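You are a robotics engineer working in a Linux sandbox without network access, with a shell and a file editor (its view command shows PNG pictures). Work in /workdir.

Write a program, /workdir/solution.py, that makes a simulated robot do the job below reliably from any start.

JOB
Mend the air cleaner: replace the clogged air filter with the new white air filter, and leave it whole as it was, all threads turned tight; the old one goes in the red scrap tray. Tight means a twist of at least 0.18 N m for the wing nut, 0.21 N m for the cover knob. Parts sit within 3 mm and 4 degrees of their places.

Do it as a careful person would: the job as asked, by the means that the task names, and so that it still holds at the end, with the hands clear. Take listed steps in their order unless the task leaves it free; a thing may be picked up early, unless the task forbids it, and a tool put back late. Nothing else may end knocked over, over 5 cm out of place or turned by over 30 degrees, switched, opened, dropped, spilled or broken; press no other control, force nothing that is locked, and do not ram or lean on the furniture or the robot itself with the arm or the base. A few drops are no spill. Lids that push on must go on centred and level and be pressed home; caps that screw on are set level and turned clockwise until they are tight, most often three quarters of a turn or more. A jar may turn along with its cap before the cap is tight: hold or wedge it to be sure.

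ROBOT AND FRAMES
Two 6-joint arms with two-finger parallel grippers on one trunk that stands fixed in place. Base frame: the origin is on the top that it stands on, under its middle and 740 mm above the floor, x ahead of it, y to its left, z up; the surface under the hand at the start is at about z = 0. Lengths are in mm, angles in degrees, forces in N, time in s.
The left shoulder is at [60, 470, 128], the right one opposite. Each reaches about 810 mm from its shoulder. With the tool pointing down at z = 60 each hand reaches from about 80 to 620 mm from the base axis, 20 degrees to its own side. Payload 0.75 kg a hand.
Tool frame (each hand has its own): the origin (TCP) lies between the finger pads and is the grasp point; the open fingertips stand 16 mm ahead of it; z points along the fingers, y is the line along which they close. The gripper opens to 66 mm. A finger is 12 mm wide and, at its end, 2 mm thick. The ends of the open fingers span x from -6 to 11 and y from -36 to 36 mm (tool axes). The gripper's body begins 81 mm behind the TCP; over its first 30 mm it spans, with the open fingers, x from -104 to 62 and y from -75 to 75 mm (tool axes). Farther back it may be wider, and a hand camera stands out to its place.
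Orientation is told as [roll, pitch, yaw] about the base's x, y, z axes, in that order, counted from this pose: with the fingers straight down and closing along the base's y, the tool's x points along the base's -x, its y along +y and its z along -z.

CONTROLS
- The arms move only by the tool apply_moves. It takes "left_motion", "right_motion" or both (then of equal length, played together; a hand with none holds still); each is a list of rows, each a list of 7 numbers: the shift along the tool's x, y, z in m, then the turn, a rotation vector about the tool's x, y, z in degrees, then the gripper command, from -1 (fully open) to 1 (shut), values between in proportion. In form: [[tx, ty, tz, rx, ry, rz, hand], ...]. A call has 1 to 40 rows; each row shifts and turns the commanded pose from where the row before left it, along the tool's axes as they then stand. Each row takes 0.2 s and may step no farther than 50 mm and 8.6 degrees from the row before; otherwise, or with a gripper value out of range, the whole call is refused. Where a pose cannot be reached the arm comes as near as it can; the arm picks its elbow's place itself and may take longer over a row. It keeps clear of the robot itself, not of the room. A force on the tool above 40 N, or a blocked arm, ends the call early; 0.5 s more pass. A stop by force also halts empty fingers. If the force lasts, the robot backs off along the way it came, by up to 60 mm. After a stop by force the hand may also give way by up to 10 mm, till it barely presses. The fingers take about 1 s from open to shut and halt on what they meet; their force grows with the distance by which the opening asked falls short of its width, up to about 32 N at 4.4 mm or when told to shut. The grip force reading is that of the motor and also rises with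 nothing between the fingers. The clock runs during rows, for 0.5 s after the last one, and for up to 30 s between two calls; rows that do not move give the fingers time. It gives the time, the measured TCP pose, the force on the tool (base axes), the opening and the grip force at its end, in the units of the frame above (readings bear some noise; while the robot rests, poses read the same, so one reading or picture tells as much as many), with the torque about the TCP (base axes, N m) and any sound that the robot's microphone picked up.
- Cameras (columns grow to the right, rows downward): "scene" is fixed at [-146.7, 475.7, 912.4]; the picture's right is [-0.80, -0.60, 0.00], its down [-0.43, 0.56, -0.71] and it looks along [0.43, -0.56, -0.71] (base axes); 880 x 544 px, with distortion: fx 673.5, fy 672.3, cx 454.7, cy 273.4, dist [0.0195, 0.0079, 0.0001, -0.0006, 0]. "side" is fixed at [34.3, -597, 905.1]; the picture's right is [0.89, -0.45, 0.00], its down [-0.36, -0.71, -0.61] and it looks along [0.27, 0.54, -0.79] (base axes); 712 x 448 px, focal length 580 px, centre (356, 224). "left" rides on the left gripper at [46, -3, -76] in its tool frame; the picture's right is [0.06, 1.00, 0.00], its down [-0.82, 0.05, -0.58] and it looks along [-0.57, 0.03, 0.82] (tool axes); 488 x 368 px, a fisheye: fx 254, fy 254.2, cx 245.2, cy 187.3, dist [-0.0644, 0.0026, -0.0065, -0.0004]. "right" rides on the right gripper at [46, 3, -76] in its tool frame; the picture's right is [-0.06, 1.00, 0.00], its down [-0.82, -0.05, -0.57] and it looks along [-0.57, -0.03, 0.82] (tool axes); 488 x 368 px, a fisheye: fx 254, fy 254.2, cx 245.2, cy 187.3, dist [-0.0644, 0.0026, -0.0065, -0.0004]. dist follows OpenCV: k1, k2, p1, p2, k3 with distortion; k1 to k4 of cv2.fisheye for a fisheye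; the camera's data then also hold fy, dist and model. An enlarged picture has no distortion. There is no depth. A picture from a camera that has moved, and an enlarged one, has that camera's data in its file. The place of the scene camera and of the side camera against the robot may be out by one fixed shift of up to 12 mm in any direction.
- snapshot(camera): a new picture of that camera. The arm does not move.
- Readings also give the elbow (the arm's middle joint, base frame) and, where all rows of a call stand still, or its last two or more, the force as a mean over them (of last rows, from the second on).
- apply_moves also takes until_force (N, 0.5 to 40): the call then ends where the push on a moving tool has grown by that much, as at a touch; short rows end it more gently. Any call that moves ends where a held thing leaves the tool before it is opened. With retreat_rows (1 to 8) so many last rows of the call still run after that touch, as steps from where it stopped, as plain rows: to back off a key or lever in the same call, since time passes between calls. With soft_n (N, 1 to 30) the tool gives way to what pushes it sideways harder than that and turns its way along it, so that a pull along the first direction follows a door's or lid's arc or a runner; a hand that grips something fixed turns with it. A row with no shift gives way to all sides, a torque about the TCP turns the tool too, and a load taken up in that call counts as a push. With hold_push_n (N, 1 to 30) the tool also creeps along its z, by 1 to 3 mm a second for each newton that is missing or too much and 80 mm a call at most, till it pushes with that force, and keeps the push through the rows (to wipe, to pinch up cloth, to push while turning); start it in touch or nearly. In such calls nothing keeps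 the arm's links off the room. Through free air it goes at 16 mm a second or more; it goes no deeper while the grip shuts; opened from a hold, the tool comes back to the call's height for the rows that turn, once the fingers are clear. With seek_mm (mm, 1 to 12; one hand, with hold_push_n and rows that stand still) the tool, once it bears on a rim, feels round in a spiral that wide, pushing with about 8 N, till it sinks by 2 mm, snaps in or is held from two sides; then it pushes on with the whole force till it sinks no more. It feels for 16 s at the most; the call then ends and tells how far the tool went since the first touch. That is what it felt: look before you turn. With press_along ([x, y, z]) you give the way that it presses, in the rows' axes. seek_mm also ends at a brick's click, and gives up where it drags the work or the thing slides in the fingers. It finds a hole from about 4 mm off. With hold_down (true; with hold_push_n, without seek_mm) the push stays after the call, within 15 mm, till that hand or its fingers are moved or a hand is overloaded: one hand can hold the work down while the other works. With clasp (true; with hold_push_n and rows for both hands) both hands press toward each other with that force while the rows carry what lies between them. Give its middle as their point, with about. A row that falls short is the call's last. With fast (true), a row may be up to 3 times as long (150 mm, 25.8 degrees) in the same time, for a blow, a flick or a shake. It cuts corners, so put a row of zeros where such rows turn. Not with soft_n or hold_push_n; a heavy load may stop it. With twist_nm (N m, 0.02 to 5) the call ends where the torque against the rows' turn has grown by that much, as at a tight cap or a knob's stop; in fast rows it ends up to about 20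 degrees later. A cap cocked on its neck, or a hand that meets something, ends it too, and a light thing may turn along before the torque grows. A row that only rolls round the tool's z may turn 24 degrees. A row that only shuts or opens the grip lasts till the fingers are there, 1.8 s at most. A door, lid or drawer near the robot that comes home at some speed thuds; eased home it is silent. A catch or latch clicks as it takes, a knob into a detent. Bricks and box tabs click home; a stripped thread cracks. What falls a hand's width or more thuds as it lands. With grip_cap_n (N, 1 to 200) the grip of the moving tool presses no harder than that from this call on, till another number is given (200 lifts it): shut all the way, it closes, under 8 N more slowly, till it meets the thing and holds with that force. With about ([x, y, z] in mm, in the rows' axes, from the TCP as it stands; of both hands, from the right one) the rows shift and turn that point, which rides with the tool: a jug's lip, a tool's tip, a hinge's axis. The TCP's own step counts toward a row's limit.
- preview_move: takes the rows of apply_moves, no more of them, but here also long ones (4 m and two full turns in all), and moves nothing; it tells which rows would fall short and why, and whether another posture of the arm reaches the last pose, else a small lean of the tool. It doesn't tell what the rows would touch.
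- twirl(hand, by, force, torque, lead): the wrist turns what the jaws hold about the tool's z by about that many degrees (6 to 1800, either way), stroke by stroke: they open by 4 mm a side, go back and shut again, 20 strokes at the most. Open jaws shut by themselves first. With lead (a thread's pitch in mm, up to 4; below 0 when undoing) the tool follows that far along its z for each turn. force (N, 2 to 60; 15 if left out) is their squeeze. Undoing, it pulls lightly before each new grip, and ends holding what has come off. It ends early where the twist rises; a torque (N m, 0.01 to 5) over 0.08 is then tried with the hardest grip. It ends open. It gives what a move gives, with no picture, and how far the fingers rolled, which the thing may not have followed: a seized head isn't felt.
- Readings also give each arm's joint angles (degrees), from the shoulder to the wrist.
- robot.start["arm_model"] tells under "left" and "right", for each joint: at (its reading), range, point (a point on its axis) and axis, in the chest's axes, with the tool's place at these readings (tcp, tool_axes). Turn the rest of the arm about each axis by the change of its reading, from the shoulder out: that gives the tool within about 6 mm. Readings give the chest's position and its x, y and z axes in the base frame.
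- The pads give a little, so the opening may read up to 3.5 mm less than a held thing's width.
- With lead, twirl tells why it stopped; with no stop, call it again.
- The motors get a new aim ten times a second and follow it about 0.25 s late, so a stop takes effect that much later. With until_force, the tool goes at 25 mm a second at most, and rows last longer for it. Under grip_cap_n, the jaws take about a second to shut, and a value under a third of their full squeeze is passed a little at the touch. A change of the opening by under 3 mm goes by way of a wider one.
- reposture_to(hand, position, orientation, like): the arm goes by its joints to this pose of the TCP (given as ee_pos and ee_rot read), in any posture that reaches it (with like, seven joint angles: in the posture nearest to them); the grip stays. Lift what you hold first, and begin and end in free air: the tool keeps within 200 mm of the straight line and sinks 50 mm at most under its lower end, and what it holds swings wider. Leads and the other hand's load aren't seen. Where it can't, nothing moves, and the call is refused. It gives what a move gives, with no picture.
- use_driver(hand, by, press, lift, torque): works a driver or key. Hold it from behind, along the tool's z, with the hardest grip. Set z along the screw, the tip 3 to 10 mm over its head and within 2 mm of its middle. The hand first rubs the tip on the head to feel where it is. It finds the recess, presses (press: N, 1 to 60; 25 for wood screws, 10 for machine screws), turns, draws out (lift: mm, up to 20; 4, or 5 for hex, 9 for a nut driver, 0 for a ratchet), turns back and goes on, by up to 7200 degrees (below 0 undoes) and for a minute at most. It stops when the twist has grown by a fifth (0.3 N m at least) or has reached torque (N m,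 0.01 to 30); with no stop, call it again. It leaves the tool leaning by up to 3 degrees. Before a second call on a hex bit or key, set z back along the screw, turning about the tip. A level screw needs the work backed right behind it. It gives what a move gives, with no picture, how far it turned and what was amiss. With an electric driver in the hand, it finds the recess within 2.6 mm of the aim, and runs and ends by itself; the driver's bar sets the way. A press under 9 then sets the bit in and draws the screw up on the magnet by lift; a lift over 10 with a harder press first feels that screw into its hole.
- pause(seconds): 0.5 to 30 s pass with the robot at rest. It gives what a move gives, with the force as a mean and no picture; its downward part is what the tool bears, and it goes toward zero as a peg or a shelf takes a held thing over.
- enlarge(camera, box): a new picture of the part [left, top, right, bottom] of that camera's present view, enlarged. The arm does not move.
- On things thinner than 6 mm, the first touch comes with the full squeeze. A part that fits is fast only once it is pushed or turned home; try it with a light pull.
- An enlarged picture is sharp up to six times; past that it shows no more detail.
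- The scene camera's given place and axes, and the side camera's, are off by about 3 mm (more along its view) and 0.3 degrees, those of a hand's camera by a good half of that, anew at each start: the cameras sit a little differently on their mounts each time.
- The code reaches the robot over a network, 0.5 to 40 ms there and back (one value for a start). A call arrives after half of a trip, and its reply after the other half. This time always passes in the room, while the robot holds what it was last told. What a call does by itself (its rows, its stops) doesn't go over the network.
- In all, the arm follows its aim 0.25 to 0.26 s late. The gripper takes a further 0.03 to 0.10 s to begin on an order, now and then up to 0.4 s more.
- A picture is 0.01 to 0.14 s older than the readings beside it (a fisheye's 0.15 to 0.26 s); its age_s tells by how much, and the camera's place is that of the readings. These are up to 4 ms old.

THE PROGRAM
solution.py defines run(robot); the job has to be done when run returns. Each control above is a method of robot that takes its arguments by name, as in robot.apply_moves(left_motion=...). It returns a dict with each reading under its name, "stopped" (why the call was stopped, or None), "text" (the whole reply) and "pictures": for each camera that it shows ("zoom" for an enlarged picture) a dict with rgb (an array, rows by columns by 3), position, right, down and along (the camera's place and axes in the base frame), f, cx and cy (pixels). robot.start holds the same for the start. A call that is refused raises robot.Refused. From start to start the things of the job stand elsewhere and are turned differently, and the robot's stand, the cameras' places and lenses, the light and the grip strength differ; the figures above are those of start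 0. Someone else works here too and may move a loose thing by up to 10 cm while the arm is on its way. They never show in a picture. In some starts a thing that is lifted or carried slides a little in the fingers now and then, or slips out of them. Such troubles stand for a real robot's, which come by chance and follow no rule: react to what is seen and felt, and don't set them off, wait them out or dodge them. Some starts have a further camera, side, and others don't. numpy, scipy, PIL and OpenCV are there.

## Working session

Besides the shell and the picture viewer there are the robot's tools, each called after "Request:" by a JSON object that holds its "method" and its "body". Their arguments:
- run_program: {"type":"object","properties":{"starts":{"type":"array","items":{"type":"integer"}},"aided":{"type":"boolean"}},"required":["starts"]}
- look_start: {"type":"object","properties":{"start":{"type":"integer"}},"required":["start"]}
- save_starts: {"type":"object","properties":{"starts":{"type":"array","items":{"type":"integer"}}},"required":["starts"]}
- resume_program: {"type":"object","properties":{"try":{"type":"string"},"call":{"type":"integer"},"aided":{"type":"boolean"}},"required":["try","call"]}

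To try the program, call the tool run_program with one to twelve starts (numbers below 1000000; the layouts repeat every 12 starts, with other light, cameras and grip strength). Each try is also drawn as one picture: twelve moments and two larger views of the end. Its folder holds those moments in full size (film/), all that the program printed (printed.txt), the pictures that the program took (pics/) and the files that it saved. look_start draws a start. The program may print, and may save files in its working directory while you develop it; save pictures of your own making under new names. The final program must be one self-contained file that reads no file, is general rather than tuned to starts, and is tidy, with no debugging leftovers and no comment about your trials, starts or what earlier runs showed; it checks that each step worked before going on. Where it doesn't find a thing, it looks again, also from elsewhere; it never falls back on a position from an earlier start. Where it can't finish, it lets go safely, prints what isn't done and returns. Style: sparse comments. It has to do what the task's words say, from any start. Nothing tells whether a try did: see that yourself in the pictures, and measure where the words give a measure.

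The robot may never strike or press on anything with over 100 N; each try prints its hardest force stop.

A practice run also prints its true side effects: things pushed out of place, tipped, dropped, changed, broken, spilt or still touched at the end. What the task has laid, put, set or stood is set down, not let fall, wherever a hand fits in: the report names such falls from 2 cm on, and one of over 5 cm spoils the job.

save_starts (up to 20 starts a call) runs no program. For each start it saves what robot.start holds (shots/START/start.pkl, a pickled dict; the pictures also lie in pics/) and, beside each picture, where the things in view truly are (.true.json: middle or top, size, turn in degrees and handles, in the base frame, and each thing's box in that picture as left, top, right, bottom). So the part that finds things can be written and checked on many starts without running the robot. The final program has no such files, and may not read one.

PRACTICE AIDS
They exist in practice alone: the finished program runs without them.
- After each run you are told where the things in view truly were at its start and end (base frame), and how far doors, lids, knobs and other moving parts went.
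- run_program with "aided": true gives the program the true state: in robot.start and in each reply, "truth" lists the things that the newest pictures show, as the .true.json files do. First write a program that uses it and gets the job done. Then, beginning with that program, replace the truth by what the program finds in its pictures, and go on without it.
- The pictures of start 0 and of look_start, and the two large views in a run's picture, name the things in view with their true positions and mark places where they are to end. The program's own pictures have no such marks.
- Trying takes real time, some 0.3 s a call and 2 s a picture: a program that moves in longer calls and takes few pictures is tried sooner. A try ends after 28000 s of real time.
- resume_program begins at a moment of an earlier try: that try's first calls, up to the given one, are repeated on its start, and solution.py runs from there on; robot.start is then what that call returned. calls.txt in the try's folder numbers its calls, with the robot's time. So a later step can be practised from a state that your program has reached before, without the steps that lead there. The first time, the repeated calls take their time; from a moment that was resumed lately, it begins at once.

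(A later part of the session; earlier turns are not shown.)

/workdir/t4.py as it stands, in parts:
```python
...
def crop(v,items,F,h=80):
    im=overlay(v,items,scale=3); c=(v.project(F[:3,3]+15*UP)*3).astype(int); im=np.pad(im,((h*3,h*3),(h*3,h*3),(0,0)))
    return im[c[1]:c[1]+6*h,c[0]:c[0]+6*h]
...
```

Request:
{"method": "run_program", "body": {"starts": [300,301,302,303,304,305,306,307,308,309,310,311]}}

```text
start 300: the program ran to its end; ended at 1164 s after 816 calls; force stops 0; side effects: none; picture: runs/045_start300/film.png
truly, at the start (base frame, mm): white air filter middle [373.0, -188.0, 25.0], turned 41.0 degrees; air cleaner cover middle [260.0, -280.0, 116.0], turned -90.0 degrees; cover knob middle [260.0, -280.0, 170.0], turned -90.0 degrees; red scrap tray top [280.0, 100.0, 4.0], turned -90.0 degrees; beige paver middle [520.0, -530.0, 12.0], turned -82.0 degrees
truly, at the end (base frame, mm): white air filter middle [260.0, -280.0, 97.0], turned 14.0 degrees; air cleaner cover middle [261.0, -280.0, 116.0], turned -87.0 degrees; cover knob middle [260.0, -280.0, 170.0], turned 59.0 degrees; clogged air filter middle [283.0, 102.0, 29.0], turned -155.0 degrees; red scrap tray top [280.0, 100.0, 4.0], turned -90.0 degrees; beige paver middle [520.0, -530.0, 12.0], turned -82.0 degrees
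new filter: 0.8 mm off its seat
filter plate: 0.8 mm off its seat
wing nut: 0.7 mm off its seat, tight at 0.34 N m
cover: 1.3 mm off its seat
cover knob: 1.1 mm off its seat, tight at 0.41 N m

start 301: the program ran to its end; ended at 1325 s after 924 calls; force stops 0; side effects: none; picture: runs/045_start301/film.png
truly, at the start (base frame, mm): white air filter middle [145.0, 151.0, 25.0], turned 64.0 degrees; air cleaner cover middle [160.0, -80.0, 116.0], turned -90.0 degrees; cover knob middle [160.0, -80.0, 170.0], turned -90.0 degrees; red scrap tray top [180.0, 300.0, 4.0], turned -90.0 degrees; leaflet middle [396.0, 327.0, 133.0], turned -99.0 degrees; beige paver middle [420.0, -330.0, 12.0], turned -82.0 degrees; red scrap tray middle [180.0, 300.0, 18.0], turned -90.0 degrees
truly, at the end (base frame, mm): white air filter middle [160.0, -80.0, 97.0], turned -127.0 degrees; air cleaner cover middle [160.0, -80.0, 116.0], turned -85.0 degrees; cover knob middle [160.0, -80.0, 170.0], turned -15.0 degrees; clogged air filter middle [173.0, 292.0, 29.0], turned 124.0 degrees; red scrap tray top [180.0, 300.0, 4.0], turned -90.0 degrees; leaflet middle [396.0, 327.0, 133.0], turned -99.0 degrees; beige paver middle [420.0, -330.0, 12.0], turned -82.0 degrees; red scrap tray middle [180.0, 300.0, 18.0], turned -90.0 degrees
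new filter: 1.0 mm off its seat
filter plate: 0.7 mm off its seat
wing nut: 0.7 mm off its seat, tight at 0.42 N m
cover: 0.7 mm off its seat
cover knob: 1.0 mm off its seat, tight at 0.43 N m

start 302: the program ran to its end; ended at 1340 s after 903 calls; force stops 0; side effects: none; picture: runs/045_start302/film.png
truly, at the start (base frame, mm): white air filter middle [200.0, -84.0, 25.0], turned 0.0 degrees; air cleaner cover middle [10.0, -130.0, 116.0], turned -90.0 degrees; cover knob middle [10.0, -130.0, 170.0], turned -90.0 degrees; red scrap tray top [30.0, 250.0, 4.0], turned -90.0 degrees; leaflet middle [380.0, 286.0, 133.0], turned -80.0 degrees; beige paver middle [270.0, -380.0, 12.0], turned -82.0 degrees
truly, at the end (base frame, mm): white air filter middle [10.0, -130.0, 97.0], turned -12.0 degrees; air cleaner cover middle [11.0, -131.0, 116.0], turned -92.0 degrees; cover knob middle [10.0, -130.0, 170.0], turned 62.0 degrees; clogged air filter middle [28.0, 247.0, 29.0], turned -161.0 degrees; red scrap tray top [30.0, 250.0, 4.0], turned -90.0 degrees; leaflet middle [380.0, 286.0, 133.0], turned -80.0 degrees; beige paver middle [270.0, -380.0, 12.0], turned -82.0 degrees
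new filter: 1.0 mm off its seat
filter plate: 0.9 mm off its seat
wing nut: 1.3 mm off its seat, tight at 0.38 N m
cover: 1.1 mm off its seat
cover knob: 1.0 mm off its seat, tight at 0.42 N m

start 303: the program ran to its end; ended at 1201 s after 797 calls; force stops 0; side effects: none; picture: runs/045_start303/film.png
truly, at the start (base frame, mm): white air filter middle [309.0, 57.0, 25.0], turned 31.0 degrees; air cleaner cover middle [160.0, 20.0, 116.0], turned -90.0 degrees; cover knob middle [160.0, 20.0, 170.0], turned -90.0 degrees; red scrap tray top [231.0, 233.0, 4.0], turned -127.0 degrees; red scrap tray middle [231.0, 233.0, 18.0], turned -127.0 degrees; beige paver middle [420.0, -230.0, 12.0], turned -82.0 degrees; leaflet middle [537.0, 439.0, 133.0], turned -79.0 degrees
truly, at the end (base frame, mm): white air filter middle [160.0, 20.0, 97.0], turned 65.0 degrees; air cleaner cover middle [160.0, 21.0, 116.0], turned -75.0 degrees; cover knob middle [160.0, 20.0, 170.0], turned 65.0 degrees; clogged air filter middle [230.0, 230.0, 29.0], turned -57.0 degrees; red scrap tray top [231.0, 233.0, 4.0], turned -127.0 degrees; leaflet middle [537.0, 439.0, 133.0], turned -79.0 degrees; beige paver middle [420.0, -230.0, 12.0], turned -82.0 degrees; red scrap tray middle [231.0, 233.0, 18.0], turned -127.0 degrees
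new filter: 1.1 mm off its seat
filter plate: 1.2 mm off its seat
wing nut: 0.8 mm off its seat, tight at 0.35 N m
cover: 1.3 mm off its seat
cover knob: 1.3 mm off its seat, tight at 0.39 N m

start 304: the program ran to its end; ended at 1325 s after 946 calls; force stops 0; side effects: none; picture: runs/045_start304/film.png
truly, at the start (base frame, mm): white air filter middle [378.0, -284.0, 25.0], turned -173.0 degrees; air cleaner cover middle [260.0, -280.0, 116.0], turned -90.0 degrees; cover knob middle [260.0, -280.0, 170.0], turned -90.0 degrees; red scrap tray top [280.0, 100.0, 4.0], turned -90.0 degrees; beige paver middle [520.0, -530.0, 12.0], turned -82.0 degrees
truly, at the end (base frame, mm): white air filter middle [260.0, -280.0, 97.0], turned -83.0 degrees; air cleaner cover middle [259.0, -281.0, 116.0], turned -88.0 degrees; cover knob middle [260.0, -280.0, 170.0], turned 59.0 degrees; clogged air filter middle [298.0, 100.0, 29.0], turned 122.0 degrees; red scrap tray top [280.0, 100.0, 4.0], turned -90.0 degrees; beige paver middle [520.0, -530.0, 12.0], turned -82.0 degrees
new filter: 1.1 mm off its seat
filter plate: 0.9 mm off its seat
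wing nut: 0.2 mm off its seat, tight at 0.36 N m
cover: 1.1 mm off its seat
cover knob: 1.1 mm off its seat, tight at 0.42 N m

start 305: the program ran to its end; ended at 1204 s after 819 calls; force stops 0; side effects: none; picture: runs/045_start305/film.png
truly, at the start (base frame, mm): white air filter middle [140.0, -186.0, 25.0], turned -53.0 degrees; air cleaner cover middle [10.0, -180.0, 116.0], turned -90.0 degrees; cover knob middle [10.0, -180.0, 170.0], turned -90.0 degrees; leaflet middle [361.0, 276.0, 133.0], turned -71.0 degrees; beige paver middle [270.0, -430.0, 12.0], turned -82.0 degrees
truly, at the end (base frame, mm): white air filter middle [10.0, -180.0, 97.0], turned 43.0 degrees; air cleaner cover middle [11.0, -181.0, 116.0], turned -85.0 degrees; cover knob middle [10.0, -180.0, 170.0], turned 61.0 degrees; clogged air filter middle [26.0, 201.0, 29.0], turned -160.0 degrees; red scrap tray top [30.0, 200.0, 4.0], turned -90.0 degrees; leaflet middle [361.0, 276.0, 133.0], turned -71.0 degrees; beige paver middle [270.0, -430.0, 12.0], turned -82.0 degrees
new filter: 1.1 mm off its seat
filter plate: 1.0 mm off its seat
wing nut: 1.5 mm off its seat, tight at 0.34 N m
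cover: 1.3 mm off its seat
cover knob: 1.0 mm off its seat, tight at 0.40 N m

start 306: the program ran to its end; ended at 1330 s after 896 calls; force stops 0; side effects: none; picture: runs/045_start306/film.png
truly, at the start (base frame, mm): white air filter middle [365.0, 59.0, 25.0], turned -73.0 degrees; air cleaner cover middle [260.0, 20.0, 116.0], turned -90.0 degrees; cover knob middle [260.0, 20.0, 170.0], turned -90.0 degrees; red scrap tray top [280.0, 400.0, 4.0], turned -90.0 degrees; red scrap tray middle [280.0, 400.0, 18.0], turned -90.0 degrees; leaflet middle [535.0, 420.0, 133.0], turned -84.0 degrees
truly, at the end (base frame, mm): white air filter middle [260.0, 20.0, 97.0], turned -27.0 degrees; air cleaner cover middle [259.0, 21.0, 116.0], turned -92.0 degrees; cover knob middle [260.0, 20.0, 170.0], turned 122.0 degrees; clogged air filter middle [279.0, 407.0, 29.0], turned 153.0 degrees; red scrap tray top [280.0, 400.0, 4.0], turned -90.0 degrees; red scrap tray middle [280.0, 400.0, 18.0], turned -90.0 degrees; leaflet middle [535.0, 420.0, 133.0], turned -84.0 degrees
new filter: 1.3 mm off its seat
filter plate: 1.3 mm off its seat
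wing nut: 1.1 mm off its seat, tight at 0.40 N m
cover: 1.1 mm off its seat
cover knob: 0.7 mm off its seat, tight at 0.43 N m

start 307: the program ran to its end; ended at 1206 s after 827 calls; force stops 0; side effects: none; picture: runs/045_start307/film.png
truly, at the start (base frame, mm): white air filter middle [224.0, 143.0, 25.0], turned -121.0 degrees; air cleaner cover middle [260.0, 20.0, 116.0], turned -90.0 degrees; cover knob middle [260.0, 20.0, 170.0], turned -90.0 degrees; red scrap tray top [280.0, 400.0, 4.0], turned -90.0 degrees; red scrap tray middle [280.0, 400.0, 18.0], turned -90.0 degrees; beige paver middle [520.0, -230.0, 12.0], turned -82.0 degrees
truly, at the end (base frame, mm): white air filter middle [260.0, 20.0, 97.0], turned -154.0 degrees; air cleaner cover middle [259.0, 21.0, 116.0], turned -90.0 degrees; cover knob middle [260.0, 20.0, 170.0], turned 59.0 degrees; clogged air filter middle [279.0, 398.0, 29.0], turned -44.0 degrees; red scrap tray top [280.0, 400.0, 4.0], turned -90.0 degrees; red scrap tray middle [280.0, 400.0, 18.0], turned -90.0 degrees; leaflet middle [652.0, 398.0, 133.0], turned -104.0 degrees
new filter: 1.5 mm off its seat
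filter plate: 1.8 mm off its seat
wing nut: 0.6 mm off its seat, tight at 0.37 N m
cover: 1.4 mm off its seat
cover knob: 0.9 mm off its seat, tight at 0.41 N m

start 308: the program ran to its end; ended at 1282 s after 880 calls; force stops 0; side effects: none; picture: runs/045_start308/film.png
truly, at the start (base frame, mm): white air filter middle [106.0, -30.0, 25.0], turned -89.0 degrees; air cleaner cover middle [60.0, -180.0, 116.0], turned -90.0 degrees; cover knob middle [60.0, -180.0, 170.0], turned -90.0 degrees; red scrap tray top [80.0, 200.0, 4.0], turned -90.0 degrees; beige paver middle [320.0, -430.0, 12.0], turned -82.0 degrees; leaflet middle [325.0, 172.0, 133.0], turned -97.0 degrees
truly, at the end (base frame, mm): white air filter middle [61.0, -180.0, 97.0], turned -15.0 degrees; air cleaner cover middle [60.0, -181.0, 116.0], turned -89.0 degrees; cover knob middle [60.0, -180.0, 170.0], turned 58.0 degrees; clogged air filter middle [96.0, 202.0, 29.0], turned 90.0 degrees; red scrap tray top [80.0, 200.0, 4.0], turned -90.0 degrees; beige paver middle [320.0, -430.0, 12.0], turned -82.0 degrees; leaflet middle [325.0, 172.0, 133.0], turned -97.0 degrees
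new filter: 1.1 mm off its seat
filter plate: 1.0 mm off its seat
wing nut: 1.9 mm off its seat, tight at 0.40 N m
cover: 1.1 mm off its seat
cover knob: 1.0 mm off its seat, tight at 0.41 N m

start 309: the program ran to its end; ended at 1293 s after 916 calls; force stops 0; side effects: none; picture: runs/045_start309/film.png
truly, at the start (base frame, mm): white air filter middle [92.0, -21.0, 25.0], turned -82.0 degrees; air cleaner cover middle [110.0, -180.0, 116.0], turned -90.0 degrees; cover knob middle [110.0, -180.0, 170.0], turned -90.0 degrees; red scrap tray top [130.0, 200.0, 4.0], turned -90.0 degrees; leaflet middle [367.0, 328.0, 133.0], turned -75.0 degrees; beige paver middle [370.0, -430.0, 12.0], turned -82.0 degrees
truly, at the end (base frame, mm): white air filter middle [110.0, -180.0, 97.0], turned 8.0 degrees; air cleaner cover middle [111.0, -180.0, 116.0], turned -96.0 degrees; cover knob middle [110.0, -180.0, 170.0], turned 1.0 degrees; clogged air filter middle [137.0, 199.0, 29.0], turned -102.0 degrees; red scrap tray top [130.0, 200.0, 4.0], turned -90.0 degrees; leaflet middle [367.0, 328.0, 133.0], turned -75.0 degrees; beige paver middle [370.0, -430.0, 12.0], turned -82.0 degrees
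new filter: 1.1 mm off its seat
filter plate: 1.5 mm off its seat
wing nut: 1.3 mm off its seat, tight at 0.34 N m
cover: 1.2 mm off its seat
cover knob: 0.9 mm off its seat, tight at 0.38 N m

start 310: the program ran to its end; ended at 1214 s after 845 calls; force stops 0; side effects: none; picture: runs/045_start310/film.png
truly, at the start (base frame, mm): white air filter middle [298.0, 228.0, 25.0], turned -70.0 degrees; air cleaner cover middle [260.0, 20.0, 116.0], turned -90.0 degrees; cover knob middle [260.0, 20.0, 170.0], turned -90.0 degrees; red scrap tray top [280.0, 400.0, 4.0], turned -90.0 degrees; red scrap tray middle [280.0, 400.0, 18.0], turned -90.0 degrees; leaflet middle [582.0, 396.0, 133.0], turned -103.0 degrees; beige paver middle [520.0, -230.0, 12.0], turned -82.0 degrees
truly, at the end (base frame, mm): white air filter middle [260.0, 20.0, 97.0], turned 58.0 degrees; air cleaner cover middle [260.0, 21.0, 116.0], turned -92.0 degrees; cover knob middle [260.0, 20.0, 170.0], turned 18.0 degrees; clogged air filter middle [277.0, 398.0, 29.0], turned -73.0 degrees; red scrap tray top [280.0, 400.0, 4.0], turned -90.0 degrees; red scrap tray middle [280.0, 400.0, 18.0], turned -90.0 degrees; leaflet middle [582.0, 396.0, 133.0], turned -103.0 degrees
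new filter: 0.9 mm off its seat
filter plate: 1.0 mm off its seat
wing nut: 0.9 mm off its seat, tight at 0.37 N m
cover: 1.5 mm off its seat
cover knob: 0.8 mm off its seat, tight at 0.43 N m

start 311: the program ran to its end; ended at 1279 s after 915 calls; force stops 0; side effects: none; picture: runs/045_start311/film.png
truly, at the start (base frame, mm): white air filter middle [367.0, 60.0, 25.0], turned 100.0 degrees; air cleaner cover middle [260.0, -80.0, 116.0], turned -90.0 degrees; cover knob middle [260.0, -80.0, 170.0], turned -90.0 degrees; red scrap tray top [280.0, 300.0, 4.0], turned -90.0 degrees; red scrap tray middle [280.0, 300.0, 18.0], turned -90.0 degrees
truly, at the end (base frame, mm): white air filter middle [260.0, -80.0, 97.0], turned -172.0 degrees; air cleaner cover middle [259.0, -81.0, 116.0], turned -90.0 degrees; cover knob middle [260.0, -80.0, 170.0], turned 60.0 degrees; clogged air filter middle [283.0, 304.0, 29.0], turned -132.0 degrees; red scrap tray top [280.0, 300.0, 4.0], turned -90.0 degrees; red scrap tray middle [280.0, 300.0, 18.0], turned -90.0 degrees; beige paver middle [520.0, -330.0, 12.0], turned -82.0 degrees
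new filter: 0.9 mm off its seat
filter plate: 0.8 mm off its seat
wing nut: 0.2 mm off its seat, tight at 0.39 N m
cover: 1.1 mm off its seat
cover knob: 1.1 mm off its seat, tight at 0.40 N m
```

```bash
cd /workdir && grep -l "Trying again\|Stopped" runs/04[25]_*/printed.txt; python3 - <<'E'
import glob, numpy as np
from PIL import Image, ImageDraw
runs=sorted(glob.glob('runs/045_start*'))
W=320
m=Image.new('RGB',(W*4,200*3+W*3))
for k,r in enumerate(runs):
    im=Image.open(sorted(glob.glob(r+'/film/*.png'))[-1]).convert('RGB').resize((W,200))
    ImageDraw.Draw(im).text((5,5),r[-3:],fill=(255,255,0)); m.paste(im,(W*(k%4),200*(k//4)))
    # last picture with a white filter top and brass in the middle
    pics=sorted(glob.glob(r+'/pics/*_zoom.png'),key=lambda p:int(p.split('/')[-1].split('_')[0]))
    pics=pics[len(pics)//2:]
    def brass(p):
        a=np.asarray(Image.open(p).convert('RGB').resize((100,100)),float)[52:80,38:62]
        red=((a[...,0]>1.7*a[...,1])&(a[...,0]>60)).mean()
        b=((a[...,0]>1.5*a[...,2])&(a[...,1]>1.3*a[...,2])&(a[...,0]>50)).mean()
        return red,b
    s=[brass(p) for p in pics]
    first_red=next(i for i,(red,b) in enumerate(s) if red>0.3 and i>12)
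    p=pics[first_red-1]
    im=Image.open(p).convert('RGB'); w=im.size[0]
    im=im.crop((int(.25*w),int(.35*w),int(.75*w),int(.85*w))).resize((W,W))
    ImageDraw.Draw(im).text((5,5),r[-3:]+' '+p[-13:],fill=(255,255,0)); m.paste(im,(W*(k%4),600+W*(k//4)))
m.save('pics/ends.png')
E
```

```text
(no output)
```

View /workdir/pics/ends.png

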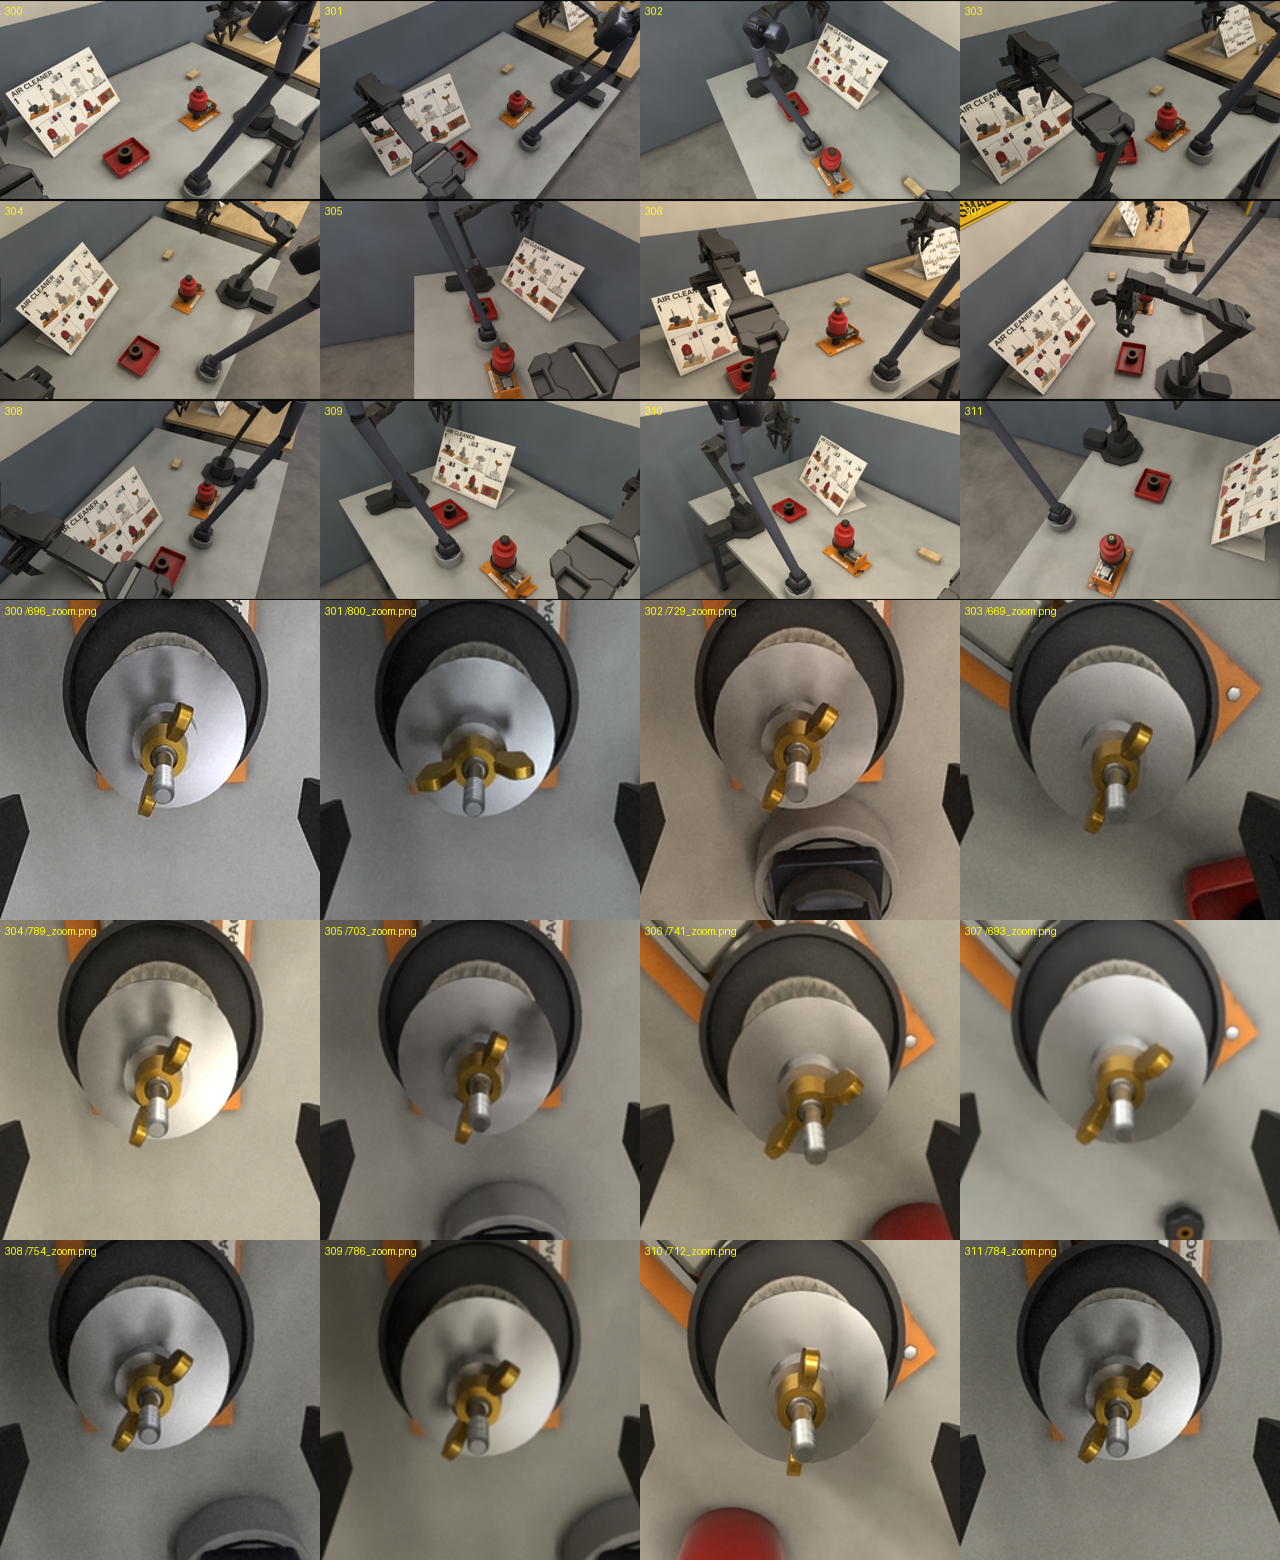

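```bash
cd /workdir && cmp solution.py runs/045_start311/solution.py && echo "final = tried"; for f in $(grep -l "Stopped\|Error" runs/0{20,25,28,31,39,40,41}_*/printed.txt); do echo "== $f"; grep -E "Trying|Stopped|Error" $f | uniq | head -4 | cut -c1-140; done
```

```text
final = tried
== runs/028_start148/printed.txt
Trying again: the filter plate slipped
Trying again: the fingers did not get round the filter plate
Stopped: too many tries went wrong.
== runs/031_start157/printed.txt
Trying again: the cover slipped
Trying again: the cover was not seen from near
Stopped: too many tries went wrong.
== runs/040_start148/printed.txt
Trying again: something is in the right hand's way
Stopped: too many tries went wrong.
== runs/040_start165/printed.txt
Trying again: the filter plate slipped
Trying again: the fingers did not get round the filter plate
Stopped: too many tries went wrong.
```

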